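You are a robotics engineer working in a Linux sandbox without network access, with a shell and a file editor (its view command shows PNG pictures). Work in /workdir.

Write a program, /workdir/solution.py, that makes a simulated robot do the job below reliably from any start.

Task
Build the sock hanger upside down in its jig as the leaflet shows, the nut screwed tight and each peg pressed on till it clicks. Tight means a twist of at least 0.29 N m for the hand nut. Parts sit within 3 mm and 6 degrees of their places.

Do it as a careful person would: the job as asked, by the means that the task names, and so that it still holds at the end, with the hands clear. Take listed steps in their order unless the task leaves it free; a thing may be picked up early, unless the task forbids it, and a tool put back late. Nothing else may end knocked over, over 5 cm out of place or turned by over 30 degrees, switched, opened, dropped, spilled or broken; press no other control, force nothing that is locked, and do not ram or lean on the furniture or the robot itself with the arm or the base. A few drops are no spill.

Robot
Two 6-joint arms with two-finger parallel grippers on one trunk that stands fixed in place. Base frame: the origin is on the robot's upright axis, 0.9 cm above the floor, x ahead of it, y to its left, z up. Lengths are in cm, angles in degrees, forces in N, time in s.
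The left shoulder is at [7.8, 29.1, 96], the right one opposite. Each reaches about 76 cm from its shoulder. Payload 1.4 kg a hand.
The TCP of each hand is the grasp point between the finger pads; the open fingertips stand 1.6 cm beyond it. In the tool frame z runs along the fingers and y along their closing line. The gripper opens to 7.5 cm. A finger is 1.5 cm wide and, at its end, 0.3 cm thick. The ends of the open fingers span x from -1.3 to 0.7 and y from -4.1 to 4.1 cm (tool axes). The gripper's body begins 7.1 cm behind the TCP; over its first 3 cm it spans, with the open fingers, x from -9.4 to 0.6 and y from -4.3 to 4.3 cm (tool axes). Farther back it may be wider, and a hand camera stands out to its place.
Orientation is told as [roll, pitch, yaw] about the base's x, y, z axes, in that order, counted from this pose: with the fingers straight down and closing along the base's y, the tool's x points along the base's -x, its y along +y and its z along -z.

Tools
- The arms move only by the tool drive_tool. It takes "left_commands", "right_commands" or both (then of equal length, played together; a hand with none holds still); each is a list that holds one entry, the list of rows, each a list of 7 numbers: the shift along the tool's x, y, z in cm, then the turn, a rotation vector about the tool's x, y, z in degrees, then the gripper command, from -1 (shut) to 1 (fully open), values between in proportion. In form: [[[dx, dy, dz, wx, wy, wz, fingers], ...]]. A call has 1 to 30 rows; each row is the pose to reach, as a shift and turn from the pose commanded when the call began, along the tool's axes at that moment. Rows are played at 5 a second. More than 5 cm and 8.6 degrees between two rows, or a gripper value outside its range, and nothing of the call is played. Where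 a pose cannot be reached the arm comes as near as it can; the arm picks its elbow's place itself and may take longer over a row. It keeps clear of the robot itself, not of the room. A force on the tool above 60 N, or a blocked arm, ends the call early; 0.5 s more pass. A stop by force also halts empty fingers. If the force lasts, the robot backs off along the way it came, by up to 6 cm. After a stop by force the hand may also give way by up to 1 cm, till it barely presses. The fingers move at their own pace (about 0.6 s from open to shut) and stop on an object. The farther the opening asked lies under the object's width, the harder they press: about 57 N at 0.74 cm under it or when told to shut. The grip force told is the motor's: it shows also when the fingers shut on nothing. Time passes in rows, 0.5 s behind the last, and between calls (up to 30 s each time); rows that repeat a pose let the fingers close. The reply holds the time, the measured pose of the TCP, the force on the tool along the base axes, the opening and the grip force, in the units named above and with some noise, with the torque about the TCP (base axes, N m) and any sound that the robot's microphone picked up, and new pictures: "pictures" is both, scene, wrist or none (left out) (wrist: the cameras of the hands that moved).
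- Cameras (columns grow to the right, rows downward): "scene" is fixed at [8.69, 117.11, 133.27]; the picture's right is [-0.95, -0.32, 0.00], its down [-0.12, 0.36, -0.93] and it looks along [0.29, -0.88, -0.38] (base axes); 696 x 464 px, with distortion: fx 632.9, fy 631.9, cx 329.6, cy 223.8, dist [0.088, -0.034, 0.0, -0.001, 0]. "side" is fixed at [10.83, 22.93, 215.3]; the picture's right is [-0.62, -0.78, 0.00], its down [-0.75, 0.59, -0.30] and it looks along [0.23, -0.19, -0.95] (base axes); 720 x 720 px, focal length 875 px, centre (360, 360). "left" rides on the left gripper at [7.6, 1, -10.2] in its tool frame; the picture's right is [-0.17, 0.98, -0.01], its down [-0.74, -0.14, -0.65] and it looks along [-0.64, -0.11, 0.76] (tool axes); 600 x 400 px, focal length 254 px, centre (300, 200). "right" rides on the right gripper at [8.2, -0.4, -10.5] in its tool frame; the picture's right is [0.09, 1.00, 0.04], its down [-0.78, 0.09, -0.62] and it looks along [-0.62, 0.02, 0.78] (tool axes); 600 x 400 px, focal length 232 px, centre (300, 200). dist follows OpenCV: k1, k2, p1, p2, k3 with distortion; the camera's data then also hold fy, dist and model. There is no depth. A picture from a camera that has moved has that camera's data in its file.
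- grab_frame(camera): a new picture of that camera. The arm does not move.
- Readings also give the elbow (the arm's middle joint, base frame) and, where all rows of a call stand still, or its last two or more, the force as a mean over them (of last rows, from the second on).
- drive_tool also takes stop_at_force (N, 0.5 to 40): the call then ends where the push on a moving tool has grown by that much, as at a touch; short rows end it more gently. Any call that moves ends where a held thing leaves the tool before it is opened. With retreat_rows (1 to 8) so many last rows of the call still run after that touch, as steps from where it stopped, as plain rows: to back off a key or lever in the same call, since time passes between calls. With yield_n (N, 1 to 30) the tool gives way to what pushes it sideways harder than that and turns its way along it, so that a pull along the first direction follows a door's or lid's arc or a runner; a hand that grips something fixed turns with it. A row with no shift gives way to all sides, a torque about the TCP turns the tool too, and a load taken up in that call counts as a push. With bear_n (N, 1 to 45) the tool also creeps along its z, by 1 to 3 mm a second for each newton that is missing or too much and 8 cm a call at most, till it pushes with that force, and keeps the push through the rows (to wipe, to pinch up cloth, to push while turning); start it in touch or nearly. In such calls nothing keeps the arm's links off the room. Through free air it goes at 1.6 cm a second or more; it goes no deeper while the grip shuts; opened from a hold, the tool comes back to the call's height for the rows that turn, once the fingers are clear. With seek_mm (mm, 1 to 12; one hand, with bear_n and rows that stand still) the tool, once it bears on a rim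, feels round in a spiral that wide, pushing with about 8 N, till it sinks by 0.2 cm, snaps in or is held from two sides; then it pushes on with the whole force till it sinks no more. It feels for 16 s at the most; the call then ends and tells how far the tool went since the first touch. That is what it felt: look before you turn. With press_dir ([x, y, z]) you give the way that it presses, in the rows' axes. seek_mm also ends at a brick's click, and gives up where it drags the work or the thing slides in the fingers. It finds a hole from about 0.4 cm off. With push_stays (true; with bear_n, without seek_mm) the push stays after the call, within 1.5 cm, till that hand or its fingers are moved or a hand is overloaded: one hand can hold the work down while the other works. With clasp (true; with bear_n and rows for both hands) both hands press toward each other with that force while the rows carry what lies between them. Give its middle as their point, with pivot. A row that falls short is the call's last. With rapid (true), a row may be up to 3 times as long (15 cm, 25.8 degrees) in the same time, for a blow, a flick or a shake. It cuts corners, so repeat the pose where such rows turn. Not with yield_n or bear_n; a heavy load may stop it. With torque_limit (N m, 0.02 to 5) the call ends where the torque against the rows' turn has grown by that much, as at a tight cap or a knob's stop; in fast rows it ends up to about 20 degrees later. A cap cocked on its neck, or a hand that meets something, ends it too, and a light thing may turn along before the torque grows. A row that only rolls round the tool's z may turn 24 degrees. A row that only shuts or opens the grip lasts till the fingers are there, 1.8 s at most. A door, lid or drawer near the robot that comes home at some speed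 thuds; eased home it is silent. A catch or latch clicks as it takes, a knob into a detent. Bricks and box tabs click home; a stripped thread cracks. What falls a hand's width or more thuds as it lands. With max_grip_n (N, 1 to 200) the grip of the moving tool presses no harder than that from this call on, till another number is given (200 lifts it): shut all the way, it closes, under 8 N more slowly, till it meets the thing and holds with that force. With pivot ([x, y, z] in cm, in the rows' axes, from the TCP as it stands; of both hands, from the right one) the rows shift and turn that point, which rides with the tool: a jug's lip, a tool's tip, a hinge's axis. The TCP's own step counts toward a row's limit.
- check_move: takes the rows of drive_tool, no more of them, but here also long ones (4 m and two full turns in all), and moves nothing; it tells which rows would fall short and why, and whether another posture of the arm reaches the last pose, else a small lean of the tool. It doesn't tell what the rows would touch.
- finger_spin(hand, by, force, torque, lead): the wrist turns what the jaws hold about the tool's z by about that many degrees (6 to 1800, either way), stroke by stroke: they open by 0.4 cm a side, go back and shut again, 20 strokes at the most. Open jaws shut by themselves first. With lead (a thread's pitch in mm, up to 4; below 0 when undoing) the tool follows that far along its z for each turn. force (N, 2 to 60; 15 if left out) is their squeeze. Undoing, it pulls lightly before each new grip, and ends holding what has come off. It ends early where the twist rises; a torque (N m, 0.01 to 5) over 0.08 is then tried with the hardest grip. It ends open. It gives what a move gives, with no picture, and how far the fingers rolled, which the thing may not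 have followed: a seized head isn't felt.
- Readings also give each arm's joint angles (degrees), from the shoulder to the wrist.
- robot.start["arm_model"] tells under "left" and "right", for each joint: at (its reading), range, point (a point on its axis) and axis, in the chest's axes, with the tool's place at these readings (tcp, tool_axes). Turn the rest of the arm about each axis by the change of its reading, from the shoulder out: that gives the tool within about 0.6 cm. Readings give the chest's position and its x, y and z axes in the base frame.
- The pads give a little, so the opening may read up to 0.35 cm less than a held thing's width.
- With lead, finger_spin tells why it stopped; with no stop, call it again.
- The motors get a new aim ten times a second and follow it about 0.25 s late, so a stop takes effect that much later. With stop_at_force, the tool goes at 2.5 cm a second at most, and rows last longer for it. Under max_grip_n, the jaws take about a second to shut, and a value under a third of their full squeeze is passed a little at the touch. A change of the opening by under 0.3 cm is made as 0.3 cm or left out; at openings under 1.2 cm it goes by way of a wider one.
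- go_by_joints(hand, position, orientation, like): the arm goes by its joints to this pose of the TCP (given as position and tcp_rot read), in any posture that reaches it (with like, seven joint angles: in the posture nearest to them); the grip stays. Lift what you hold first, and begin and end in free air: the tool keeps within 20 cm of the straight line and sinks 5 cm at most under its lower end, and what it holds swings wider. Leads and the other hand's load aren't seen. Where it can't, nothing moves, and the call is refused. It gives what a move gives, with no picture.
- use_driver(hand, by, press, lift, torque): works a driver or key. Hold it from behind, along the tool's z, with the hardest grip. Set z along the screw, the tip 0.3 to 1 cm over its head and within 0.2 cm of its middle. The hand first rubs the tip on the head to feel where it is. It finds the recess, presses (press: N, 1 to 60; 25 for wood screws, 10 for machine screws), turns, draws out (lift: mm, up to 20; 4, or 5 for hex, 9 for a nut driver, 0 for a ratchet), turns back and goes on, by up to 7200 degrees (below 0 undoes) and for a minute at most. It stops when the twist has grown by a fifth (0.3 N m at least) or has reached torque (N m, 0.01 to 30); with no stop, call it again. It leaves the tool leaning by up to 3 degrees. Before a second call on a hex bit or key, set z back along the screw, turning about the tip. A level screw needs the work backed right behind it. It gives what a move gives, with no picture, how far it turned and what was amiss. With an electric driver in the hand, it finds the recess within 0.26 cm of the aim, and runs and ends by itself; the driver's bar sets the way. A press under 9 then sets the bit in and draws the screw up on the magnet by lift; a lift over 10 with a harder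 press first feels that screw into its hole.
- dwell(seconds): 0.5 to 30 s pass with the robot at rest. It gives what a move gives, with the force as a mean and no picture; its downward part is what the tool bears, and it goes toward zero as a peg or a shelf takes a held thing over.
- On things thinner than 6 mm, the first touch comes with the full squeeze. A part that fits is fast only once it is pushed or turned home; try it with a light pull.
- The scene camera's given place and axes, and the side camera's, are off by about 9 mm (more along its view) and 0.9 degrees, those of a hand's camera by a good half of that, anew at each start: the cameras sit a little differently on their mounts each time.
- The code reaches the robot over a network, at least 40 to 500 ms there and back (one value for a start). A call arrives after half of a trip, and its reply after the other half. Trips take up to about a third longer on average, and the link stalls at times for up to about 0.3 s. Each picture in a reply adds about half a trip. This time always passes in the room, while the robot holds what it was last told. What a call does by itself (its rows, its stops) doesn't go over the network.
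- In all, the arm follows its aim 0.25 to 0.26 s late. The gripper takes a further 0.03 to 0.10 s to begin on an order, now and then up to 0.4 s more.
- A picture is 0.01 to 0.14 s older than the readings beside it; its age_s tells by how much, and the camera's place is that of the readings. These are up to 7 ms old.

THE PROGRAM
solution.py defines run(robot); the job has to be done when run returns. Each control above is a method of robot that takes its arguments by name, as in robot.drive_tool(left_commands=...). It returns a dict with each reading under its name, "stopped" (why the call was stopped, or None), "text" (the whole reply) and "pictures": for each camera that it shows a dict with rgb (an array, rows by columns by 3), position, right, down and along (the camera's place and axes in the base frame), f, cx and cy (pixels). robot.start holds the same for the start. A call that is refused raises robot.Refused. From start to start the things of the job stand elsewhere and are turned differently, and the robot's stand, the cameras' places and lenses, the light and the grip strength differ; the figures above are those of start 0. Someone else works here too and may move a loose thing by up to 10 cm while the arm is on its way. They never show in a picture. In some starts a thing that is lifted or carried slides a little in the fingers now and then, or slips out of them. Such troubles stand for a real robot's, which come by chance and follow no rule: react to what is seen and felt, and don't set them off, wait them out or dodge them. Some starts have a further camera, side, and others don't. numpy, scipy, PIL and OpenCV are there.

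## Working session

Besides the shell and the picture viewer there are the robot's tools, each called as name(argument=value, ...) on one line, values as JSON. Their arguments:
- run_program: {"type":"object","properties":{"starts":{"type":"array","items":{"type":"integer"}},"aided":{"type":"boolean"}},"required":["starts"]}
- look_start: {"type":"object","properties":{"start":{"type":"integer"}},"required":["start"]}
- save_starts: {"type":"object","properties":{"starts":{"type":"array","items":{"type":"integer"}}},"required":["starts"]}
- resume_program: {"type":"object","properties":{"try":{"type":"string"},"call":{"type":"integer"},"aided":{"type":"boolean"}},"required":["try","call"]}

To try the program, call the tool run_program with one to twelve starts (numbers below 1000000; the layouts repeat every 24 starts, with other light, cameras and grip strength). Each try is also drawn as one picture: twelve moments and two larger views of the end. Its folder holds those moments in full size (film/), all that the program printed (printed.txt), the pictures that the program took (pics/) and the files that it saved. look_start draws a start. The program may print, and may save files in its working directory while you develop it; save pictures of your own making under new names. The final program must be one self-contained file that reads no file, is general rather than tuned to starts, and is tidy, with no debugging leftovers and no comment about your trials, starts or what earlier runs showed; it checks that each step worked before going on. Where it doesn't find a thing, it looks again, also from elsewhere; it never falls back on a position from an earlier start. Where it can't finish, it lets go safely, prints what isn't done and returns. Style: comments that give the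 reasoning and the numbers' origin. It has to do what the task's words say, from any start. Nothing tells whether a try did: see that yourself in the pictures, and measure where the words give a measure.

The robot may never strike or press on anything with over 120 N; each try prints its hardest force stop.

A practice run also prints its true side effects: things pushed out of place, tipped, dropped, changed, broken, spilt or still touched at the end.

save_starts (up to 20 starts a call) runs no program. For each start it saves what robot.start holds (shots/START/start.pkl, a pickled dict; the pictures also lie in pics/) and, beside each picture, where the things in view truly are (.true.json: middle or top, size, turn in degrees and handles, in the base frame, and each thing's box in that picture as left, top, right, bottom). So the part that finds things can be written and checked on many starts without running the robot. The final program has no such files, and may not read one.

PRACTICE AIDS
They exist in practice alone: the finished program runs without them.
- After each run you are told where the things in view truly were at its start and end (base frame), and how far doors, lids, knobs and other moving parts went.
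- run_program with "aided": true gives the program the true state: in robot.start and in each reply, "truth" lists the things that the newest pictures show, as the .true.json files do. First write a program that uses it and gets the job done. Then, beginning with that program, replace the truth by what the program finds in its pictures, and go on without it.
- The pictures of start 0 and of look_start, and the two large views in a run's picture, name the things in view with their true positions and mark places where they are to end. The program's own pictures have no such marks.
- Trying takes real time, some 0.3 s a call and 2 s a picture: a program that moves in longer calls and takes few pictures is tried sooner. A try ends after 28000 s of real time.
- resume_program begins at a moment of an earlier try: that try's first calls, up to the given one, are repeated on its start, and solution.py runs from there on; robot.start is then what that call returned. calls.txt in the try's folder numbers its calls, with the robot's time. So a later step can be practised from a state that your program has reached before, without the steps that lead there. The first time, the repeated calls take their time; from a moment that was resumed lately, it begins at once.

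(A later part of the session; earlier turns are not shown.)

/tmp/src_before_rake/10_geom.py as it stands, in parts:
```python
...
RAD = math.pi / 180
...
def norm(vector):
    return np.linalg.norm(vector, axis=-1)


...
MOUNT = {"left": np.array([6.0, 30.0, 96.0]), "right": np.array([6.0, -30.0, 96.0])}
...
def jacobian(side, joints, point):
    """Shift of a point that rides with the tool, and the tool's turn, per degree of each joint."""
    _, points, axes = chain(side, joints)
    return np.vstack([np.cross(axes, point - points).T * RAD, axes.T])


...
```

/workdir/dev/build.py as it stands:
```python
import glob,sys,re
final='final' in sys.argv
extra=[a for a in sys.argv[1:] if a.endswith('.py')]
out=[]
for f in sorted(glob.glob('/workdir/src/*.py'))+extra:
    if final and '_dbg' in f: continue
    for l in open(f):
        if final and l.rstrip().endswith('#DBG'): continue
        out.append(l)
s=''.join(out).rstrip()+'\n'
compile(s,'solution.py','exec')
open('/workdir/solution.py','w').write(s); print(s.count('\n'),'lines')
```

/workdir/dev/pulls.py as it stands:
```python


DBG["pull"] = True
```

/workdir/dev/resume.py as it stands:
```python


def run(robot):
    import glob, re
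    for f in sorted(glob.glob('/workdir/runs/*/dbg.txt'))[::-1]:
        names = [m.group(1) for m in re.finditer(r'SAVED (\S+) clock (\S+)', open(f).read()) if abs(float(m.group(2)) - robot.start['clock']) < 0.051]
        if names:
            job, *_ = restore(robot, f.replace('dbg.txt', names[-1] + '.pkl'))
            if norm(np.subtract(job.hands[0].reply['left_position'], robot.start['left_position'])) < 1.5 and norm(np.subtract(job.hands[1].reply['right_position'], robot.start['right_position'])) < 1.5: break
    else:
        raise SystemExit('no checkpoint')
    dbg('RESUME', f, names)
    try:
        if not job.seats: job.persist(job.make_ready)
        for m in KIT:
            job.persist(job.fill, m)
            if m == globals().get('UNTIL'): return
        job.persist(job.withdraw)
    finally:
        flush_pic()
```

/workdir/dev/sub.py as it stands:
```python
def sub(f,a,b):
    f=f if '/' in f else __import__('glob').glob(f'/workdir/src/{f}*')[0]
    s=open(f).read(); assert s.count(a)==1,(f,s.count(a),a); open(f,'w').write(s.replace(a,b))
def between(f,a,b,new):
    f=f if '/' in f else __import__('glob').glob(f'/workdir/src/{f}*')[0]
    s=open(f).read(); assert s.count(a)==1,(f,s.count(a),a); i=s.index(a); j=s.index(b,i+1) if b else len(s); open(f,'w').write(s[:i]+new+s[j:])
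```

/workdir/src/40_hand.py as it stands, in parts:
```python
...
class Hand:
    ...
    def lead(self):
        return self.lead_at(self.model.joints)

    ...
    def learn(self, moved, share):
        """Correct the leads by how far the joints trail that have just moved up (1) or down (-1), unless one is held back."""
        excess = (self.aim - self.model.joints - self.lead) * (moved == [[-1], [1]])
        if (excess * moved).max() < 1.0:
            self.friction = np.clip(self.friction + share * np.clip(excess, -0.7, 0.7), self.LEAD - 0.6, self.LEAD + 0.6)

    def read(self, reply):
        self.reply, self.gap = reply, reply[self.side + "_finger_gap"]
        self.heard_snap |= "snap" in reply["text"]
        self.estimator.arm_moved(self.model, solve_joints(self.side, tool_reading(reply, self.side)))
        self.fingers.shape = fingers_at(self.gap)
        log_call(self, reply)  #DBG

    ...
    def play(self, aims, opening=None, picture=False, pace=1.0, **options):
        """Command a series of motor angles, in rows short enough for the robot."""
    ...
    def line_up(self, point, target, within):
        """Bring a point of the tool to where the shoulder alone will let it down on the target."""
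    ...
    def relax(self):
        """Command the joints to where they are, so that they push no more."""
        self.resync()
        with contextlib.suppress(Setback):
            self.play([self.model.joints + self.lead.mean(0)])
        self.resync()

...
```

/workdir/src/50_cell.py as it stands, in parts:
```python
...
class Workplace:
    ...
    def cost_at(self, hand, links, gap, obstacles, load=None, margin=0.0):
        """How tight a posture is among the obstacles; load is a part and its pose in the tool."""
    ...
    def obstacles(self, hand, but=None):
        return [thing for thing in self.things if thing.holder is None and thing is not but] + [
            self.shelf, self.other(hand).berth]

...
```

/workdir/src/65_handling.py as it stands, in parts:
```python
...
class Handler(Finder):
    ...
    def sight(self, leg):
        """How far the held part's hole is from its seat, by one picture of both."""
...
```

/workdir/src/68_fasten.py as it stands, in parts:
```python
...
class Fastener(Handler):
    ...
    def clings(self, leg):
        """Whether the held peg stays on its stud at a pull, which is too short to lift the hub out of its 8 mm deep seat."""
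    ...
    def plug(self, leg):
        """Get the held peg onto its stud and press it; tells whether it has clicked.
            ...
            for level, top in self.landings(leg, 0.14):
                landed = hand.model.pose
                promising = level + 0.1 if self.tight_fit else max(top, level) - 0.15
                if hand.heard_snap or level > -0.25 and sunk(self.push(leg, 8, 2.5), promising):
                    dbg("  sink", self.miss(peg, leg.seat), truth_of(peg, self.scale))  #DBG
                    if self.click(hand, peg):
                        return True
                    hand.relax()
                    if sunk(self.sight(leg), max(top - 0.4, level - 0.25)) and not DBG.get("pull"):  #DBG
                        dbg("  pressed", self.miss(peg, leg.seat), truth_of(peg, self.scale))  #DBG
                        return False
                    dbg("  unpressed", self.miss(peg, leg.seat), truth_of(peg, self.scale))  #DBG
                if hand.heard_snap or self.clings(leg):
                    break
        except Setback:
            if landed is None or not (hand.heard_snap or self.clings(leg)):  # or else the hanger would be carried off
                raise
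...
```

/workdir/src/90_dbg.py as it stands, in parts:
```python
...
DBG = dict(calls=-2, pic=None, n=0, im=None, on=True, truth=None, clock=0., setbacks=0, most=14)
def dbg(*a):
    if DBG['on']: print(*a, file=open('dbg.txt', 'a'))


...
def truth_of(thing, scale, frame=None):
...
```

```bash
cd /workdir && grep -B3 "  pull" runs/040_start11/dbg.txt | cut -c1-170 | sed -n 1,40p; sed -n 60,180p src/35_estimator.py
```

```text
   . t1141.4 r relax<clings<plug [ 51.   -14.19  85.58] lag [ 0.   0.4 -0.3 -0.1  0.1  0.4] F [-0.2, 0.2, -0.1] gap 1.04  ['stops so far: 1, the hardest at 60 N']
   . t1142.5 r lift<clings<plug [ 51.03 -14.21  85.68] lag [ 0.1 -1.8 -0.3  0.1  0.1  0.3] F [2.9, 1.3, -6.8] gap 1.04  ['stops so far: 1, the hardest at 60 N']
      v12 arm teal sup 0.94 out 565 shown 0.84 sur 2.3 [ 0.04  0.01  0.21  2.14 -2.61  0.77  0.  ]
  pull [0.1  0.12 0.54] kin 0.74 sup 0.94 TRUE-est [ 0.54  0.19 -0.19] tilt 2/3 yaw -135.0/47 foot [82.8, 88.2] BASE TRUE-est [ 0.55  0.19 -0.08] tilt 0/1 yaw -44.0/-45 f
   . t1144.1 r lift<clings<plug [ 51.02 -14.2   85.78] lag [-0.  -1.6 -0.3 -0.3  0.3  0.4] F [2.9, 1.3, -7.6] gap 1.04  ['stops so far: 1, the hardest at 60 N']
      v13 arm teal sup 0.89 out 563 shown 0.84 sur 2.0 [ 0.1   0.1   0.33  1.3  -1.6  -0.95 -0.  ]
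  pull [0.01 0.   0.53] kin 0.85 sup 0.89 TRUE-est [ 0.54  0.18 -0.3 ] tilt 2/3 yaw -135.0/47 foot [82.8, 88.2] BASE TRUE-est [0.55 0.19 0.02] tilt 0/1 yaw -44.0/-45 foot
--
   . t1246.1 l relax<clings<plug [51.41 -1.17 85.42] lag [ 0.1 -0.2 -0.1 -0.1  0.  -0.1] F [2.1, -0.1, -0.9] gap 1.04  ['stops so far: 1, the hardest at 60 N']
   . t1247.2 l lift<clings<plug [51.45 -1.21 85.58] lag [ 0.  -2.5 -0.  -0.1  0.2 -0. ] F [6.9, -2.6, -8.3] gap 1.04  ['stops so far: 1, the hardest at 60 N']
      v27 arm teal sup 0.81 out 625 shown 0.89 sur 1.6 [ 0.07  0.06  0.21  0.53 -0.73 -1.72  0.  ]
  pull [ 0.06 -0.2   0.62] kin 0.82 sup 0.81 TRUE-est [ 0.46  0.34 -0.21] tilt 1/2 yaw 119.0/-60 foot [82.8, 88.2] BASE TRUE-est [ 0.59  0.26 -0.03] tilt 0/1 yaw 45.0/45 
   . t1248.8 l lift<clings<plug [51.46 -1.21 85.62] lag [ 0.1 -2.6 -0.1 -0.1  0.  -0. ] F [4.3, -1.5, -8.0] gap 1.04  ['stops so far: 1, the hardest at 60 N']
      v28 arm teal sup 0.71 out 450 shown 0.65 sur 1.0 [ 0.07 -0.02  0.26 -0.05 -0.55 -0.4  -0.  ]
  pull [ 0.06 -0.12  0.61] kin 0.87 sup 0.71 TRUE-est [ 0.44  0.35 -0.26] tilt 1/2 yaw 119.0/-60 foot [82.9, 88.2] BASE TRUE-est [0.59 0.26 0.07] tilt 0/1 yaw 45.0/45 foo
--
   . t1359.8 r relax<clings<plug [ 40.99 -14.4   86.5 ] lag [-0.   0.1 -0.5 -0.   0.   0.2] F [0.3, -1.4, 0.6] gap 1.04  ['stops so far: 1, the hardest at 60 N']
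   . t1360.8 r lift<clings<plug [ 41.06 -14.41  86.71] lag [-0.  -2.4 -0.3 -0.2  0.3  0.3] F [4.3, -0.7, -4.9] gap 1.04  ['stops so far: 1, the hardest at 60 N']
      v42 arm teal sup 0.95 out 261 shown 0.59 sur 2.3 [-0.19 -0.01 -0.22  1.74  1.45  0.08 -0.  ]
  pull [ 0.31 -0.02  1.02] kin 0.80 sup 0.95 TRUE-est [ 0.42  0.14 -0.28] tilt 2/2 yaw -74.0/-75 foot [82.8, 88.2] BASE TRUE-est [0.53 0.13 0.09] tilt 1/1 yaw -136.0/-136
--
   . t1398.1 r relax<clings<plug [ 40.94 -14.48  86.43] lag [-0.  -0.3 -0.3 -0.2  0.1  0.3] F [3.4, -0.9, -1.0] gap 1.04  ['stops so far: 1, the hardest at 60 N']
   . t1399.2 r lift<clings<plug [ 41.14 -14.52  87.31] lag [ 0.  -1.8 -0.3 -0.3  0.6  0.3] F [4.6, -1.7, -4.2] gap 1.04  ['stops so far: 1, the hardest at 60 N']
      v46 arm teal sup 0.96 out 255 shown 0.59 sur 2.5 [-0.16 -0.11  0.08  1.08  2.34  0.84 -0.  ]
  pull [ 0.5 -0.   1.4] kin 1.47 sup 0.96 TRUE-est [ 0.48  0.13 -0.33] tilt 3/3 yaw -74.0/-75 foot [83.4, 88.8] BASE TRUE-est [ 0.73 -0.02  0.71] tilt 2/1 yaw -135.0/-136
--
   . t1429.1 r relax<clings<plug [ 40.99 -14.69  86.35] lag [ 0.1 -0.2 -0.4 -0.2  0.1  0.4] F [-0.3, 0.2, 0.0] gap 1.04  ['stops so far: 1, the hardest at 60 N']
   . t1430.2 r lift<clings<plug [ 41.17 -14.69  87.03] lag [-0.1 -1.9 -0.3 -0.2  0.5  0.1] F [4.8, -0.6, -4.9] gap 1.04  ['stops so far: 1, the hardest at 60 N']
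      v50 arm teal sup 0.96 out 258 shown 0.59 sur 2.8 [-0.2  -0.1  -0.14  2.16  1.98  0.43 -0.  ]
  pull [ 0.52 -0.05  1.43] kin 1.30 sup 0.96 TRUE-est [ 0.36  0.27 -0.33] tilt 5/5 yaw -75.0/-76 foot [83.2, 88.6] BASE TRUE-est [0.63 0.07 0.52] tilt 2/1 yaw -136.0/-137
--
   . t1465.4 r relax<clings<plug [ 41.07 -14.24  86.45] lag [-0.  -0.1 -0.2 -0.2  0.1  0.1] F [-3.1, -0.3, -0.1] gap 1.04  ['stops so far: 1, the hardest at 60 N']
   . t1466.5 r lift<clings<plug [ 41.15 -14.27  86.75] lag [ 0.  -2.6 -0.3 -0.2  0.3  0.2] F [2.6, -1.2, -6.3] gap 1.04  ['stops so far: 1, the hardest at 60 N']
      v55 arm teal sup 0.97 out 256 shown 0.59 sur 2.4 [-0.16 -0.05 -0.13  1.87  1.84  0.12 -0.  ]
  pull [ 0.39 -0.07  1.1 ] kin 0.98 sup 0.97 TRUE-est [ 0.41  0.24 -0.42] tilt 4/1 yaw -75.0/-76 foot [82.8, 88.3] BASE TRUE-est [0.58 0.07 0.12] tilt 1/1 yaw -137.0/-138
--
   . t1504.0 r relax<clings<plug [ 41.08 -14.29  86.39] lag [ 0.  -0.3 -0.3 -0.2  0.1  0.2] F [-2.3, -0.2, -0.3] gap 1.04  ['stops so far: 1, the hardest at 60 N']
   . t1505.1 r lift<clings<plug [ 41.26 -14.35  87.14] lag [ 0.  -2.1 -0.1 -0.4  0.6  0.4] F [5.5, -2.1, -4.5] gap 1.04  ['stops so far: 1, the hardest at 60 N']
      v59 arm teal sup 0.95 out 264 shown 0.61 sur 2.9 [-0.19 -0.12  0.08  1.2   2.66  0.96 -0.  ]
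  pull [ 0.57 -0.02  1.36] kin 1.43 sup 0.95 TRUE-est [ 0.38  0.2  -0.35] tilt 4/2 yaw -75.0/-76 foot [83.3, 88.7] BASE TRUE-est [ 0.69 -0.05  0.55] tilt 2/1 yaw -137.0/-

def carried(point, pivot):
    """Shift and turn at point that follow from a shift and a turn at pivot."""
    out = np.eye(6)
    out[:3, 3:] = -cross_matrix(point - pivot) * RAD
    return out


class Estimator:
    def __init__(self):
        self.scale = 1.0
        self.covariance = np.array([[0.04**2]])  # sizes differ "by some percent"
        self.arms, self.things, self.spare_slots = [], [], []

    def grow(self, deviations):
        first = len(self.covariance)
        self.covariance = np.pad(self.covariance, (0, len(deviations)))
        slot = np.arange(first, first + len(deviations))
        self.covariance[slot, slot] = np.square(deviations)
        return slot

    def add_arm(self, side, camera_on_tool):
        self.arms.append(ArmModel(side, camera_on_tool, self.grow(ArmModel.DEVIATIONS)))
        return self.arms[-1]

    def arm_moved(self, arm, joints):
        """New readings: the stray errors are forgotten by how far the joints went or turned back."""
        step = joints - arm.joints
        lag = np.clip(arm.lag + step / 0.17, -1, 1)
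        kept = np.exp(-np.abs(step) / 3 - np.abs(lag - arm.lag) / 4 - np.abs(step).max() / 20)
        slot = arm.slot[arm.STRAY]
        self.covariance[slot, :] *= kept[:, None]
        self.covariance[:, slot] *= kept
        self.covariance[slot, slot] += (1 - kept**2) * arm.DEVIATIONS[arm.STRAY]**2
        arm.errors[arm.STRAY] *= kept
        # No model is exact, so a little of all else is forgotten too.
        self.covariance[arm.slot, arm.slot] += (1 - kept.min()) * (0.01 * arm.DEVIATIONS)**2
        self.covariance[0, 0] += (1 - kept.min()) * 0.0003**2
        arm.joints, arm.lag = joints, lag
        arm.refresh()

    def put(self, thing, covariance, on=None):
        """Enter a thing anew, with this doubt of its pose on top of the doubt of what it rests on."""
        if thing not in self.things:
            thing.slot = self.spare_slots.pop() if self.spare_slots else self.grow(np.zeros(6))
            self.things.append(thing)
        self.covariance[thing.slot, :] = self.covariance[:, thing.slot] = 0
        if on is not None:
            link = np.zeros((6, len(self.covariance)))
            link[:, on.slot] = carried(thing.position, on.position)
            link[:3, 0] = (thing.position - on.position) / self.scale * (1 if thing.mounted else Z)
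            shared = link @ self.covariance
            self.covariance[thing.slot, :], self.covariance[:, thing.slot] = shared, shared.T
            self.covariance[np.ix_(thing.slot, thing.slot)] = shared @ link.T
        self.loosen(thing, covariance)

    def loosen(self, thing, covariance):
        self.covariance[np.ix_(thing.slot, thing.slot)] += covariance

    def loosen_together(self, things, pivot, covariance):
        slots = np.concatenate([thing.slot for thing in things])
        link = np.vstack([carried(thing.position, pivot) for thing in things])
        self.covariance[np.ix_(slots, slots)] += link @ covariance @ link.T

    def forget(self, thing):
        self.things.remove(thing)
        self.spare_slots.append(thing.slot)
        thing.slot = None

    def link(self, arm, thing):
        """How the errors of the state show as a thing's shift, turn and size before an arm's camera."""
        out = np.zeros((7, len(self.covariance)))
        at, tool = thing.position, np.kron(np.eye(2), arm.pose[:3, :3])
        out[6, 0] = thing.scales
        out[:6, arm.slot[arm.CAMERA]] = -carried(at, arm.camera[:3, 3]) @ tool
        if thing.slot is not None:
            out[:6, thing.slot] = np.eye(6) if thing.holder is None else np.kron(np.eye(2), thing.holder.pose[:3, :3])
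        for model, sign in ((arm, -1), (thing.holder, 1)):
            if model is not None:
                by_joint = jacobian(model.side, model.joints, at) @ model.terms(model.joints, model.lag)
                out[:6, model.slot[model.MOUNT]] += sign * carried(at, MOUNT[model.side])
                out[:6, model.slot[model.JOINTS]] += sign * by_joint
        return out

    def fit(self, arm, picture, thing, others, slack=np.zeros((6, 6)), guess=()):
        """Fit a thing without believing the result yet; slack widens the search, guess shifts its start."""
        picture.pose = arm.camera
        link = self.link(arm, thing)
        prior = link @ self.covariance @ link.T + np.pad(slack, (0, 1))
        eye, sizes = picture.pose[:3, 3], {True: self.scale, False: 1.0}
        middle = apply(thing.pose, thing.shape.middle * sizes[thing.scales]) - eye
        near = []
        for other in others:
            offset = apply(other.pose, other.shape.middle * sizes[other.scales]) - eye
            foot = middle * np.clip(offset @ middle / (middle @ middle), 0, 1)
            if other is not thing and norm(offset - foot) < 1.1 * (other.shape.radius + thing.shape.radius) + 1:
                near.append(other)
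        return Fit(picture, thing, self.scale, prior, near, thing.tints.get(arm.side), guess)

    def believe(self, arm, fit, scatter):
        """The Kalman update with a fit's evidence, in information form; scatter weakens the evidence."""
        thing, link = fit.thing, self.link(arm, fit.thing)
        shared = self.covariance @ link.T
        gain = shared @ np.linalg.inv(scatter * np.eye(7) + fit.information @ link @ shared)
        change = gain @ fit.pull
        self.covariance -= gain @ fit.information @ shared.T
        self.covariance = (self.covariance + self.covariance.T) / 2
        self.scale += change[0]
        for model in self.arms:
            model.errors += change[model.slot]
            model.refresh()
        for other in self.things:
            other.frame = nudged(other.frame, change[other.slot[:3]], change[other.slot[3:]])
        fit.picture.pose = arm.camera
        if thing.material in COLOURS and len(fit.inside) > 10:
            hue, saturation, _ = hsv(fit.picture.sample(fit.inside[None]))
            usual = COLOURS[thing.material][0]
            seen = np.array([usual + np.median(angle_gap(hue, usual)), np.median(saturation)])
            thing.tints[arm.side] = 0.7 * thing.tints.get(arm.side, seen) + 0.3 * seen
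```

```bash
cd /workdir && python - <<'E'
exec(open('/workdir/dev/sub.py').read())
between('68','    def clings(self','    def plug(self','''    def clings(self, leg):
        """Whether the held peg stays on its stud when it is lifted a little and drawn aside, with about 4 N.

        The hub's seat is 8 mm deep, so the hanger can't come along; the soft arm gives way instead.
        """
        hand, peg = leg.hand, leg.part
        hand.relax()
        hand.lift(peg.position, 0.65)
        step = np.eye(6)[0] * 1.6 / norm((peg.position - MOUNT[hand.side])[:2]) / RAD
        hand.jog(min(step, -step, key=lambda step: self.cost_at(hand, hand.model.links + step, hand.gap, self.obstacles(hand))))
        miss = self.sight(leg)
        dbg("  pull", miss, truth_of(peg, self.scale), "BASE", truth_of(leg.seat.base, self.scale))  #DBG
        return norm(miss[:2]) < 0.7 and miss[2] < 2

''')
between('40','    def lift(self','    def line_up(self','''    def jog(self, step):
        """Turn one joint a little; friction holds the others just where they are."""
        self.play([self.model.joints + step + np.select([step < 0, step > 0], self.lead, self.lead.mean(0))])

    def lift(self, at, rise):
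        """Raise a point a little, by the shoulder alone."""
        self.jog(np.eye(6)[1] * rise / jacobian(self.side, self.model.links, at)[2, 1])
        self.learn(-np.eye(6)[1], 0.5)

''')
E
python dev/build.py dev/resume.py dev/pulls.py; python -c "
import numpy as np
s=np.array([0,-1,2.]);L=np.array([[-1,-2,-3.],[1,1,1]]);print(np.select([s<0,s>0],L,L.mean(0)))"
```

```text
2777 lines
[ 0. -2.  1.]
```

resume_program(try="036_start11", call=549, aided=true)

```text
start 11: the program ran to its end; ended at 2213 s after 730 calls; force stops 0; side effects: none; picture: runs/041_start11/film.png
truly, at the start (base frame, cm): hanger arm middle [30.8, 11.1, 74.7], turned -82.0 degrees; hanger arm middle [35.0, 14.6, 74.7], turned -83.0 degrees; hanger arm middle [52.6, 20.1, 74.7], turned 63.0 degrees; hanger arm middle [60.9, 10.5, 74.7], turned -17.0 degrees; clamp disc middle [31.8, 26.5, 74.1], turned -97.0 degrees; swivel peg middle [28.0, -10.6, 74.4], turned 105.0 degrees; swivel peg middle [58.8, -43.1, 74.4], turned -171.0 degrees; swivel peg middle [50.2, -46.3, 74.4], turned 163.0 degrees; swivel peg middle [62.5, -5.6, 74.4], turned 121.0 degrees; swivel peg middle [38.4, -8.8, 75.3], turned -44.0 degrees; swivel peg middle [31.6, -27.7, 74.4], turned -116.0 degrees; swivel peg middle [59.7, -36.1, 74.4], turned -84.0 degrees; swivel peg middle [38.5, -33.2, 75.2], turned 53.0 degrees; hand nut middle [40.1, -49.0, 74.9], turned 94.0 degrees; swivel peg middle [59.4, -21.6, 74.8], turned -64.0 degrees; hanger hub middle [46.8, -7.6, 79.5], turned -88.0 degrees
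truly, at the end (base frame, cm): hanger arm middle [53.0, -1.3, 82.2], turned 46.0 degrees; hanger arm middle [53.1, -13.7, 82.2], turned -44.0 degrees; hanger arm middle [40.7, -1.5, 82.2], turned 134.0 degrees; clamp disc middle [46.9, -7.6, 82.7], turned -26.0 degrees; swivel peg middle [52.6, -13.2, 85.0], turned -162.0 degrees; swivel peg middle [36.5, -17.9, 85.0], turned -71.0 degrees; swivel peg middle [41.2, -13.3, 85.0], turned -65.0 degrees; swivel peg middle [36.6, 2.7, 85.0], turned 135.0 degrees; swivel peg middle [52.4, -1.9, 85.0], turned 123.0 degrees; swivel peg middle [57.1, 2.9, 85.0], turned 149.0 degrees; swivel peg middle [41.2, -2.0, 85.0], turned -140.0 degrees; swivel peg middle [57.3, -17.8, 85.0], turned -167.0 degrees; hand nut middle [46.9, -7.6, 84.4], turned 117.0 degrees; swivel peg middle [46.9, -7.6, 87.4], turned -154.0 degrees; pin board middle [45.7, -32.8, 74.4], turned -90.0 degrees
```

```bash
cd /workdir && python dev/brief.py 041 11 | grep -v PRESS; grep -E "^  (pull|unpressed)|^PICK|^SETB" runs/041_start11/dbg.txt | sed -E 's/TRUE-est \[[^]]*\]//g; s/yaw [^ ]* //g; s/ +/ /g' | cut -c1-150 | head -90
```

```text
   0 v0    yellow r x2.9 y0 t-12 s0/0 (28,-13) c1.1 seat |hls-UC
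1191 v15   yellow l x2.9 y0 t-12 s0/0 (40,22) c1.2 seat |hls-Uhls-Uhls-UC
1358 v39   yellow r x2.9 y180 t44 s0/0 (52,-47) c1.7 seat |hls-UC
1470 v53   yellow r x2.9 y0 t-24 s-30/0 (59,-34) c6.6 seat |hls-UC
1572 v67   blue r x2.9 y0 t-12 s0/0 (36,-35) c1.1 seat |hls-UC
1666 v81   blue r x2.9 y0 t-12 s0/0 (32,-25) c2.0 seat |hls-UC
1782 v96   blue r x2.9 y180 t44 s0/0 (61,-43) c1.5 seat |hls-UC
1893 v110  blue r x2.6 y0 t44 s-30/-15 (63,-8) c23.0 relay |T
1924 v115  blue l x2.9 y0 t-24 s0/0 (35,18) c1.1 seat |hls-Uhls-Uhls-Uhls-UC
2095 v144  red l x2.9 y0 t-12 s0/0 (38,12) c2.1 seat |hls-UC
PICK peg yellow right (2.85, -0.47, 0, -12) (0, 0) [ 28.12 -13.31 74.61] cost 1.1 seat
 unpressed [0.01 0.03 0.55] tilt 1/2 foot [82.8, 88.2]
 pull [0.08 0.05 0.57] tilt 2/2 foot [82.8, 88.2] BASE tilt 0/1 foot [81.2, 83.3]
PICK peg yellow left (2.85, -0.47, 0, -12) (0, 0) [40.49 22.32 74.49] cost 1.2 seat
 unpressed [ 0.39 -0.06 0.98] tilt 2/3 foot [83.2, 88.6]
 pull [1.26 1.02 1.41] tilt 2/3 foot [83.7, 89.1] BASE tilt 0/2 foot [81.2, 83.3]
 unpressed [-0.01 -0.37 1.01] tilt 3/3 foot [83.2, 88.6]
 pull [0.89 0.87 1.15] tilt 3/4 foot [83.4, 88.8] BASE tilt 0/2 foot [81.2, 83.3]
 unpressed [ 0.04 -0.04 0.57] tilt 2/2 foot [82.8, 88.2]
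 pull [0.05 0.22 0.57] tilt 2/2 foot [82.8, 88.2] BASE tilt 0/2 foot [81.2, 83.3]
PICK peg yellow right (2.85, -0.47, 180, 44) (0, 0) [ 52.01 -47.11 74.54] cost 1.7 seat
 unpressed [ 0.07 -0.06 0.54] tilt 2/2 foot [82.7, 88.1]
 pull [ 0.09 -0.06 0.6 ] tilt 1/1 foot [82.8, 88.1] BASE tilt 0/2 foot [81.2, 83.3]
PICK peg yellow right (2.85, -0.47, 0, -24) (-30, 0) [ 58.7 -33.7 74.57] cost 6.6 seat
 unpressed [-0.08 -0.01 0.56] tilt 3/3 foot [82.8, 88.2]
 pull [-0.08 -0.01 0.73] tilt 4/4 foot [83.0, 88.4] BASE tilt 1/0 foot [81.3, 83.6]
PICK peg blue right (2.85, -0.47, 0, -12) (0, 0) [ 36.33 -35.42 75.37] cost 1.1 seat
 unpressed [0.11 0.2 0.56] tilt 1/1 foot [82.8, 88.1]
 pull [0.23 0.34 0.6 ] tilt 1/1 foot [82.8, 88.1] BASE tilt 0/1 foot [81.2, 83.3]
PICK peg blue right (2.85, -0.47, 0, -12) (0, 0) [ 32.16 -25.49 74.48] cost 2.0 seat
 unpressed [-0.03 -0.03 0.48] tilt 2/2 foot [82.8, 88.1]
 pull [-0.3 0.37 1.05] tilt 2/2 foot [83.2, 88.5] BASE tilt 1/3 foot [81.4, 83.7]
PICK peg blue right (2.85, -0.47, 180, 44) (0, 0) [ 60.8 -42.74 74.55] cost 1.5 seat
 unpressed [0.08 0.1 0.38] tilt 1/2 foot [82.7, 88.0]
 pull [0.04 0.15 0.51] tilt 1/1 foot [82.9, 88.2] BASE tilt 1/1 foot [81.3, 83.5]
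PICK peg blue right (2.6, 0.15, 0, 44) (-30, -15) [63.29 -8.14 74.52] cost 23.0 relay
PICK peg blue left (2.85, -0.47, 0, -24) (0, 0) [34.84 17.97 74.58] cost 1.1 seat
 unpressed [ 0.11 -0.02 0.81] tilt 2/3 foot [83.0, 88.4]
 pull [1.42 0.96 1.89] tilt 4/4 foot [84.1, 89.5] BASE tilt 0/0 foot [81.2, 83.3]
 unpressed [ 0.21 -0.1 0.85] tilt 1/2 foot [83.1, 88.4]
 pull [1.42 1.08 1.32] tilt 2/3 foot [83.6, 88.9] BASE tilt 0/0 foot [81.2, 83.3]
 unpressed [ 0.08 -0.34 1.01] tilt 1/2 foot [83.3, 88.6]
 pull [1.35 0.85 1.61] tilt 2/2 foot [83.8, 89.2] BASE tilt 0/0 foot [81.2, 83.3]
 unpressed [ 0.13 -0.03 0.64] tilt 0/0 foot [82.9, 88.2]
 pull [0.29 0.08 0.63] tilt 1/0 foot [82.9, 88.2] BASE tilt 0/0 foot [81.2, 83.3]
PICK peg red left (2.85, -0.47, 0, -12) (0, 0) [38.19 12.11 74.54] cost 2.1 seat
 unpressed [0.15 0.01 0.58] tilt 2/1 foot [85.2, 90.5]
 pull [0.14 0. 0.59] tilt 2/1 foot [85.2, 90.5] BASE tilt 0/0 foot [83.1, 85.7]
```

```bash
cd /workdir && python - <<'E'
exec(open('/workdir/dev/sub.py').read())
sub('68',' and not DBG.get("pull"):  #DBG',':')
E
rm dev/pulls.py; python dev/build.py; df -h /workdir | tail -1
```

```text
2752 lines
/dev/vda        252G  7.9G   74G  10% /
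```

run_program(starts=[0,12,15,17,18,19], aided=true)

```text
start 0: the program ran to its end; ended at 1692 s after 884 calls; force stops 0; side effects: none; picture: runs/042_start0/film.png
truly, at the start (base frame, cm): hanger arm middle [39.3, 27.4, 74.2], turned -47.0 degrees; hanger arm middle [51.4, 42.1, 74.2], turned -179.0 degrees; hanger arm middle [33.2, 12.1, 74.2], turned -73.0 degrees; hanger arm middle [55.2, 35.7, 74.2], turned 12.0 degrees; clamp disc middle [51.4, 25.2, 73.5], turned 0.0 degrees; swivel peg middle [40.7, -18.9, 73.9], turned 146.0 degrees; swivel peg middle [57.7, -10.0, 73.9], turned -135.0 degrees; swivel peg middle [40.0, -7.2, 74.7], turned -171.0 degrees; swivel peg middle [60.0, 6.2, 74.8], turned 89.0 degrees; swivel peg middle [59.2, 12.0, 74.8], turned -152.0 degrees; swivel peg middle [48.1, -3.0, 74.8], turned 61.0 degrees; swivel peg middle [49.8, -38.1, 73.9], turned -145.0 degrees; swivel peg middle [65.8, -28.3, 73.9], turned -114.0 degrees; hand nut middle [36.3, -21.0, 74.4], turned -131.0 degrees; swivel peg middle [39.2, -11.9, 73.9], turned -96.0 degrees; hanger hub middle [51.3, 6.6, 79.1], turned -82.0 degrees
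truly, at the end (base frame, cm): hanger arm middle [58.4, 1.3, 81.9], turned -37.0 degrees; hanger arm middle [44.1, 11.8, 81.9], turned 145.0 degrees; hanger arm middle [56.6, 13.7, 81.9], turned 53.0 degrees; hanger arm middle [46.2, -0.7, 81.9], turned -125.0 degrees; clamp disc middle [51.4, 6.6, 82.4], turned 116.0 degrees; swivel peg middle [56.2, 13.1, 84.7], turned 97.0 degrees; swivel peg middle [42.8, -5.6, 84.7], turned -66.0 degrees; swivel peg middle [57.8, 1.7, 84.6], turned 175.0 degrees; swivel peg middle [63.2, -2.3, 84.7], turned -158.0 degrees; swivel peg middle [46.6, -0.1, 84.7], turned -142.0 degrees; swivel peg middle [60.2, 18.5, 84.7], turned 98.0 degrees; swivel peg middle [44.8, 11.3, 84.7], turned -170.0 degrees; swivel peg middle [39.3, 15.2, 84.7], turned 174.0 degrees; hand nut middle [51.3, 6.6, 84.1], turned -129.0 degrees; swivel peg middle [51.3, 6.5, 87.2], turned -80.0 degrees
The sock hanger is built: the nut is tight and every peg is home.

start 12: the program ran to its end; ended at 1280 s after 745 calls; force stops 0; side effects: none; picture: runs/042_start12/film.png
truly, at the start (base frame, cm): hanger arm middle [43.6, 36.5, 75.0], turned -109.0 degrees; hanger arm middle [49.4, 30.6, 75.0], turned -94.0 degrees; hanger arm middle [57.4, 36.4, 75.0], turned -121.0 degrees; hanger arm middle [59.1, 18.1, 75.0], turned 173.0 degrees; clamp disc middle [67.1, 25.7, 74.3], turned 103.0 degrees; swivel peg middle [68.1, -29.8, 74.6], turned -121.0 degrees; swivel peg middle [68.6, -21.0, 74.6], turned 57.0 degrees; swivel peg middle [49.2, -6.9, 75.7], turned 161.0 degrees; swivel peg middle [42.2, -38.4, 74.6], turned 131.0 degrees; swivel peg middle [28.3, -24.0, 74.6], turned 167.0 degrees; swivel peg middle [40.6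, -11.8, 74.6], turned 144.0 degrees; swivel peg middle [50.8, -14.8, 75.0], turned 103.0 degrees; swivel peg middle [37.0, 12.5, 74.6], turned 20.0 degrees; hand nut middle [61.6, -23.6, 75.2], turned -18.0 degrees; swivel peg middle [34.7, -35.2, 74.6], turned 173.0 degrees; hanger hub middle [52.4, 2.8, 80.1], turned -102.0 degrees
truly, at the end (base frame, cm): hanger arm middle [60.3, 8.0, 83.1], turned 34.0 degrees; hanger arm middle [57.6, -5.0, 83.1], turned -57.0 degrees; hanger arm middle [47.4, 10.7, 83.1], turned 123.0 degrees; hanger arm middle [44.6, -2.2, 83.1], turned -148.0 degrees; clamp disc middle [52.5, 2.8, 83.6], turned -55.0 degrees; swivel peg middle [47.8, 10.0, 86.0], turned 167.0 degrees; swivel peg middle [39.3, -5.5, 86.0], turned 107.0 degrees; swivel peg middle [59.6, 7.6, 86.0], turned 123.0 degrees; swivel peg middle [61.0, -10.2, 86.0], turned -101.0 degrees; swivel peg middle [45.3, -1.8, 86.0], turned -87.0 degrees; swivel peg middle [44.0, 16.0, 86.1], turned 92.0 degrees; swivel peg middle [57.1, -4.3, 86.0], turned -117.0 degrees; swivel peg middle [65.4, 11.5, 86.0], turned 157.0 degrees; hand nut middle [52.5, 2.8, 85.4], turned 69.0 degrees; swivel peg middle [52.5, 2.8, 88.6], turned -87.0 degrees
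The sock hanger is built: the nut is tight and every peg is home.

start 15: the program ran to its end; ended at 1578 s after 961 calls; force stops 0; side effects: none; picture: runs/042_start15/film.png
truly, at the start (base frame, cm): hanger arm middle [54.1, -7.7, 75.2], turned -135.0 degrees; hanger arm middle [53.9, -16.8, 75.2], turned 54.0 degrees; hanger arm middle [63.8, -22.5, 75.2], turned 89.0 degrees; hanger arm middle [71.2, -3.8, 75.2], turned 132.0 degrees; clamp disc middle [62.3, -44.7, 74.6], turned 83.0 degrees; swivel peg middle [32.1, -47.0, 74.9], turned -96.0 degrees; swivel peg middle [57.4, -50.1, 74.9], turned 110.0 degrees; swivel peg middle [40.9, -53.0, 74.9], turned 57.0 degrees; swivel peg middle [10.3, -55.7, 74.9], turned -140.0 degrees; swivel peg middle [30.0, -40.9, 75.4], turned -132.0 degrees; swivel peg middle [40.6, -61.2, 74.9], turned -78.0 degrees; swivel peg middle [26.1, -33.6, 74.9], turned 106.0 degrees; swivel peg middle [40.3, -21.7, 75.3], turned 138.0 degrees; hand nut middle [9.7, -62.5, 75.4], turned 135.0 degrees; swivel peg middle [9.4, -50.4, 74.9], turned 60.0 degrees; pin board middle [22.4, -55.3, 74.9], turned -114.0 degrees
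truly, at the end (base frame, cm): hanger arm middle [46.0, -44.9, 82.6], turned -88.0 degrees; hanger arm middle [54.2, -36.0, 82.6], turned 1.0 degrees; hanger arm middle [45.3, -27.8, 82.6], turned 92.0 degrees; hanger arm middle [37.1, -37.0, 82.6], turned -175.0 degrees; clamp disc middle [45.6, -36.4, 83.0], turned 72.0 degrees; swivel peg middle [46.0, -44.1, 85.3], turned -165.0 degrees; swivel peg middle [45.1, -22.1, 85.3], turned 154.0 degrees; swivel peg middle [53.4, -36.1, 85.3], turned 171.0 degrees; swivel peg middle [59.9, -35.9, 85.3], turned 123.0 degrees; swivel peg middle [37.9, -36.9, 85.3], turned -113.0 degrees; swivel peg middle [31.4, -37.4, 85.3], turned 78.0 degrees; swivel peg middle [45.3, -28.5, 85.3], turned 157.0 degrees; swivel peg middle [46.3, -50.6, 85.3], turned -180.0 degrees; hand nut middle [45.6, -36.3, 84.7], turned 37.0 degrees; swivel peg middle [45.7, -36.4, 87.7], turned 143.0 degrees; pin board middle [22.4, -55.3, 74.9], turned -114.0 degrees
The sock hanger is built: the nut is tight and every peg is home.

start 17: the program ran to its end; ended at 1419 s after 826 calls; force stops 0; side effects: none; picture: runs/042_start17/film.png
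truly, at the start (base frame, cm): hanger arm middle [29.6, 26.5, 74.2], turned -96.0 degrees; hanger arm middle [32.1, 14.1, 74.2], turned 168.0 degrees; hanger arm middle [40.0, 34.4, 74.2], turned -99.0 degrees; hanger arm middle [51.9, 32.8, 74.2], turned -19.0 degrees; clamp disc middle [45.4, 19.3, 73.6], turned -41.0 degrees; swivel peg middle [61.5, -22.8, 73.9], turned -131.0 degrees; swivel peg middle [29.6, -22.8, 74.4], turned -77.0 degrees; swivel peg middle [36.1, -40.1, 73.9], turned -40.0 degrees; swivel peg middle [53.3, -22.9, 73.9], turned -2.0 degrees; swivel peg middle [31.3, -8.6, 74.9], turned -113.0 degrees; swivel peg middle [27.3, -32.1, 73.9], turned -119.0 degrees; swivel peg middle [47.0, -33.4, 74.8], turned 78.0 degrees; swivel peg middle [61.7, 1.9, 73.9], turned 61.0 degrees; hand nut middle [61.1, -11.5, 74.4], turned 37.0 degrees; swivel peg middle [42.3, -21.9, 74.8], turned 117.0 degrees; hanger hub middle [43.1, -3.1, 79.2], turned -90.0 degrees
truly, at the end (base frame, cm): hanger arm middle [49.4, -9.6, 82.1], turned -47.0 degrees; hanger arm middle [49.7, 3.2, 82.1], turned 43.0 degrees; hanger arm middle [36.5, -9.3, 82.1], turned -137.0 degrees; hanger arm middle [36.7, 3.4, 82.1], turned 135.0 degrees; clamp disc middle [43.1, -3.1, 82.6], turned 0.0 degrees; swivel peg middle [37.1, -8.8, 84.9], turned -61.0 degrees; swivel peg middle [53.6, -14.1, 84.9], turned 103.0 degrees; swivel peg middle [48.8, -9.0, 84.9], turned -156.0 degrees; swivel peg middle [32.0, -13.5, 84.9], turned 102.0 degrees; swivel peg middle [49.1, 2.7, 84.9], turned 118.0 degrees; swivel peg middle [54.1, 7.3, 85.0], turned -90.0 degrees; swivel peg middle [37.3, 2.8, 85.0], turned -134.0 degrees; swivel peg middle [32.4, 7.7, 85.0], turned 150.0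 degrees; hand nut middle [43.1, -3.1, 84.3], turned -114.0 degrees; swivel peg middle [42.9, -3.1, 87.5], turned -91.0 degrees; pin board middle [39.3, -27.8, 74.0], turned -89.0 degrees
The sock hanger is built: the nut is tight and every peg is home.

start 18: the program ran to its end; ended at 2950 s after 1677 calls; force stops 0; side effects: none; picture: runs/042_start18/film.png
truly, at the start (base frame, cm): hanger arm middle [37.2, 28.9, 74.3], turned -153.0 degrees; hanger arm middle [40.4, 8.8, 74.3], turned 177.0 degrees; hanger arm middle [68.7, 6.5, 74.3], turned 63.0 degrees; hanger arm middle [43.2, 24.4, 74.3], turned 12.0 degrees; clamp disc middle [64.2, 28.6, 73.7], turned -133.0 degrees; swivel peg middle [48.8, -15.5, 74.9], turned 65.0 degrees; swivel peg middle [30.6, 5.1, 74.0], turned 95.0 degrees; swivel peg middle [65.7, -21.3, 74.0], turned 145.0 degrees; swivel peg middle [42.5, -3.2, 74.9], turned -106.0 degrees; swivel peg middle [36.2, -16.2, 74.0], turned 36.0 degrees; swivel peg middle [54.0, -50.9, 74.0], turned -164.0 degrees; swivel peg middle [55.4, -17.9, 74.5], turned -81.0 degrees; swivel peg middle [36.7, -7.2, 74.0], turned 112.0 degrees; hand nut middle [59.8, -2.3, 75.4], turned -33.0 degrees; swivel peg middle [69.7, -35.3, 74.0], turned 16.0 degrees; hanger hub middle [52.0, -4.8, 79.0], turned -80.0 degrees
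truly, at the end (base frame, cm): hanger arm middle [57.0, 2.1, 81.7], turned 53.0 degrees; hanger arm middle [46.9, -11.8, 81.7], turned -126.0 degrees; hanger arm middle [44.9, 0.2, 81.7], turned 145.0 degrees; hanger arm middle [58.8, -9.9, 81.7], turned -37.0 degrees; clamp disc middle [51.9, -4.9, 82.2], turned 134.0 degrees; swivel peg middle [58.2, -9.4, 84.4], turned -138.0 degrees; swivel peg middle [63.4, -13.3, 84.4], turned -156.0 degrees; swivel peg middle [45.6, -0.3, 84.4], turned 144.0 degrees; swivel peg middle [60.4, 6.7, 84.4], turned -140.0 degrees; swivel peg middle [56.6, 1.5, 84.4], turned 157.0 degrees; swivel peg middle [40.3, 3.4, 84.4], turned 71.0 degrees; swivel peg middle [47.3, -11.2, 84.4], turned -83.0 degrees; swivel peg middle [43.5, -16.5, 84.4], turned 99.0 degrees; hand nut middle [52.0, -4.8, 83.8], turned 170.0 degrees; swivel peg middle [51.9, -4.8, 86.7], turned 114.0 degrees
The sock hanger is built: the nut is tight and every peg is home.

start 19: the program ran to its end; ended at 2027 s after 1222 calls; force stops 0; side effects: none; picture: runs/042_start19/film.png
truly, at the start (base frame, cm): hanger arm middle [32.6, 22.7, 75.4], turned 95.0 degrees; hanger arm middle [46.2, 28.3, 75.4], turned -88.0 degrees; hanger arm middle [61.1, 14.7, 75.4], turned -87.0 degrees; hanger arm middle [54.6, 18.1, 75.4], turned -114.0 degrees; clamp disc middle [67.7, -2.1, 74.7], turned -115.0 degrees; swivel peg middle [33.1, -19.0, 75.0], turned 132.0 degrees; swivel peg middle [29.9, 1.7, 75.0], turned 168.0 degrees; swivel peg middle [53.3, -45.1, 75.0], turned -111.0 degrees; swivel peg middle [40.5, -8.8, 76.0], turned 49.0 degrees; swivel peg middle [59.8, -27.3, 75.0], turned -159.0 degrees; swivel peg middle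 [61.0, -20.9, 75.0], turned -135.0 degrees; swivel peg middle [40.7, -31.7, 75.9], turned 165.0 degrees; swivel peg middle [50.8, 3.4, 76.0], turned 27.0 degrees; hand nut middle [66.9, -9.6, 75.6], turned -96.0 degrees; swivel peg middle [59.8, -32.7, 75.0], turned 24.0 degrees; pin board middle [43.4, -35.6, 75.1], turned -77.0 degrees
truly, at the end (base frame, cm): hanger arm middle [55.4, 0.8, 83.0], turned 42.0 degrees; hanger arm middle [54.9, -11.7, 83.0], turned -47.0 degrees; hanger arm middle [42.6, 1.3, 83.0], turned 134.0 degrees; hanger arm middle [42.3, -11.4, 83.0], turned -136.0 degrees; clamp disc middle [48.7, -5.2, 83.5], turned 9.0 degrees; swivel peg middle [54.4, -11.2, 85.9], turned -160.0 degrees; swivel peg middle [38.5, 5.6, 85.9], turned 74.0 degrees; swivel peg middle [54.8, 0.3, 85.8], turned 59.0 degrees; swivel peg middle [38.0, -15.6, 85.9], turned -168.0 degrees; swivel peg middle [42.8, -10.9, 85.8], turned -77.0 degrees; swivel peg middle [59.0, -16.1, 85.8], turned -93.0 degrees; swivel peg middle [43.1, 0.7, 85.8], turned 148.0 degrees; swivel peg middle [59.8, 4.8, 85.9], turned 159.0 degrees; hand nut middle [48.7, -5.2, 85.3], turned 161.0 degrees; swivel peg middle [48.8, -5.2, 88.3], turned -154.0 degrees; pin board middle [43.4, -35.6, 75.1], turned -77.0 degrees
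The sock hanger is built: the nut is tight and every peg is home.
```

```bash
cd /workdir && for s in 0 12 15 17 19; do echo == $s; python dev/brief.py 042 $s | grep -E "!|THUD|LEFT|CC|\|.{14,}" | grep -v TIGHTEN | cut -c1-130; done; echo == 18; python dev/brief.py 042 18 | cut -c1-130; ls; ls dev pics | head -120 | tr '\n' ' '
```

```text
== 0
 124 v201  RAKE? yellow [58.69 11.92 74.01] [('l', -3.5, array([-7.3, 0. ]), None | !the stick has slid in the fingers
1417 v391  blue l x2.9 y0 t-12 s0/0 (44,22) c2.2 seat |hhlUhhhls(20)C
== 12
== 15
 263 v234  teal r x-2.4 y180 t34 s0/0 (56,-16) c1.8 seat | !the arm sits oddly in the fingers
1356 v392  blue r x2.9 y180 t34 s0/0 (46,-59) c1.6 seat |hls-Uhls-Uhls-Uhls(32)C
== 17
== 19
  72 v197  teal l x3.6 y0 t-24 s0/0 (32,23) c1.7 relay | !the fingers do not get around the arm
 331 v233  teal l x-2.4 y0 t44 s0/0 (46,29) c1.8 seat |hl !the arm sits oddly in the fingers
 658 v312  dark l x0.0 y0 t34 s0/0 (44,16) c1.1 seat |hlslslslslslshlslslslslslshlslslslsC
1429 v371  yellow r x2.9 y0 t-24 s0/0 (34,-20) c1.0 seat | !the peg is not where it was
== 18
  89 STOCK 0.955 
  89 CLEAR? teal [68.41 5.48 73.02] None None
  89 v200  RAKE? teal [68.42 5.48 73.03] [('l', 0.4, array([-8.1, 2.9]), None), ( |
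  89 v200  teal l x-4.2 y180 t-24 s0/0 (37,29) c1.9 relay |
 115 v203  RAKE? teal [68.42 5.47 73.04] [('l', -5.8, array([-5.2, 9.1]), None)] |T
 164 CLEAR? teal [63.11 13.17 72.98] 7.7 3.5
 164 v210  teal l x-0.8 y-90 t44 s0/0 (63,13) c16.9 relay |T
 190 CLEAR? dark [59.46 -3.03 73.82] None None
 190 v215  RAKE? dark [59.49 -3.03 73.74] [('l', -7.2, array([-6.6, 5.5]), 2), (' |
 190 v215  teal r x3.6 y0 t-32 s0/0 (40,8) c2.7 relay |
 224 v218  RAKE? dark [59.53 -3. 74.03] [('r', -8.8, array([-8. , 6.7]), None)] |
 263 v224  RAKE? dark [55.26 1.97 74.03] [('r', -8.3, array([-8. , 6.7]), None)] |T
 325 CLEAR? dark [50.38 6.37 74.06] 0.6 0.3
 325 v231  dark l x0.0 y0 t24 s330/0 (50,6) c7.3 relay |T
 357 CLEAR? yellow [ 47.21 -18.25 74.8 ] 4.2 3.6
 357 v236  yellow r x2.7 y-90 t0 s0/0 (47,-18) c16.4 relay |T
 394 CLEAR? blue [43.04 -1.21 74.84] 2.0 1.0
 394 v241  blue l x2.9 y0 t12 s0/0 (43,-1) c9.9 relay | !the fingers have missed the peg
 420 CLEAR? blue [46.68 -6.43 74.82] None 19.6
 420 v242  RAKE? blue [45.89 -8.84 73.98] [('l', -3.8, array([-5.1, 1.8]), None), |
 443 CLEAR? blue [43.35 -4.55 74.82] 2.6 2.3
 443 v245  blue l x3.7 y0 t24 s0/0 (43,-5) c11.9 relay |T
 473 v250  teal l x-2.4 y0 t44 s0/0 (43,24) c2.1 seat |hlC
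 510 v261  teal r x-2.4 y0 t44 s0/0 (52,20) c3.5 seat |hhhllwC
 583 v277  teal r x-2.4 y180 t24 s0/0 (40,-28) c1.3 seat |hlC
 618 v286  teal l x-2.4 y0 t34 s0/0 (60,16) c10.0 relay |T
 651 v291  teal l x-2.4 y180 t24 s0/0 (52,20) c1.6 seat |hlC
 692 v300  orange l x0.0 y0 t44 s30/0 (64,28) c1.7 seat |hlwC
 725 v310  dark r x0.0 y0 t24 s0/0 (36,12) c1.2 seat |hlllsC
 802 v322  TIGHTEN right (0, 0.4, 0, 42) 103 -44 |oooooooooooooooooT
1312 v340  yellow r x2.9 y0 t-12 s0/0 (42,-25) c2.3 seat |hhls(18)C
1357 v351  yellow r x2.9 y0 t-12 s20/0 (34,-18) c6.8 seat |hhlUhlUhlsC
1426 v374  yellow r x2.9 y180 t24 s0/0 (55,-16) c2.8 seat |hls(16)C
1475 v384  yellow r x2.9 y180 t34 s10/0 (67,-24) c4.1 seat |hls(14)C
1524 v394  blue r x2.9 y0 t-12 s0/0 (31,2) c2.5 seat |hlsC
1567 v404  blue l x2.9 y0 t-12 s0/0 (43,14) c1.3 seat |hlUhlUhlsC
1646 v422  blue r x2.9 y180 t44 s0/0 (55,-51) c2.1 seat |hls-Uhls-Uhls-Uhls-Uhls-Uhls-UU !the peg did not find its pin
1900 v463  blue l x3.7 y0 t0 s0/0 (41,18) c4.3 seat |hlUCC
1977 v475  PRESS right (0, 1.5, 0, 12) 131 -93 |C
2011 v478  PRESS right (0, 1.5, 0, 12) 131 -93 |C
2045 v481  PRESS right (0, 1.5, 0, 12) 131 -93 |C
2081 v484  PRESS right (0, 1.5, 0, 12) 131 -93 |C
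2115 v487  PRESS right (0, 1.5, 0, 12) 131 -93 |C
2157 v490  PRESS right (0, 1.5, 0, 12) 131 -93 |C
2202 v493  PRESS right (0, 1.5, 0, 12) 131 -93 |C
2238 v496  PRESS right (0, 1.5, 0, 12) 131 -93 |CCC
2280 v501  PRESS right (0, 1.5, 0, 12) 131 -93 |CC
2317 v505  PRESS right (0, 1.5, 0, 12) 131 -93 |CC
2353 v509  PRESS right (0, 1.5, 0, 12) 131 -93 |C
2388 v512  PRESS right (0, 1.5, 0, 12) 131 -93 |C
2422 v515  PRESS right (0, 1.5, 0, 12) 131 -93 |C
2458 v518  PRESS right (0, 1.5, 0, 12) 131 -93 |CCCC
2517 v524  PRESS right (0, 1.5, 0, 12) 131 -93 |C
2552 v527  PRESS right (0, 1.5, 0, 12) 131 -93 |C
2586 v530  PRESS right (0, 1.5, 0, 12) 131 -93 |C
2621 v533  PRESS right (0, 1.5, 0, 12) 131 -93 |CCC
2666 v538  PRESS right (0, 1.5, 0, 12) 131 -93 |CCCC !the peg did not stay on its seat
2716 v544  blue r x2.9 y180 t24 s-10/0 (35,-5) c5.0 seat | THUDhlUhls(16)C
2787 v560  blue r x2.9 y180 t44 s0/0 (46,-24) c1.9 seat |hlUhls(14)C
2856 v574  red r x2.9 y0 t44 s0/0 (66,-37) c10.8 relay |T
2893 v580  red l x2.9 y0 t-24 s0/0 (40,14) c1.2 seat |hlsC
dev
pics
runs
shots
solution.py
src
start0
dev: alltruth.pkl base0.py base1.py blk.py brief.py build.py callof.sh ck.py dims.json dims.py dims_it.py exp1.py exp1_run.py exp2.py exp3.py exp4.py exp5.py exp6.py exp7.py exp8.py exp_truth.py explore1.py finger_ba.py fitcal.py leads.py lib.py mont.py offline.py ortho.py pegs.py plans.sh plot.py ready.py resume.py run1.py showlog.py span.sh story.sh sub.py t_brute.py t_find.py t_fingers.py t_plan.py t_stick.py t_touch.py unpick.py v.py  pics: leaf0.png m.png m1.png side0.png side1.png side2.png side3.png side4.png 
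```

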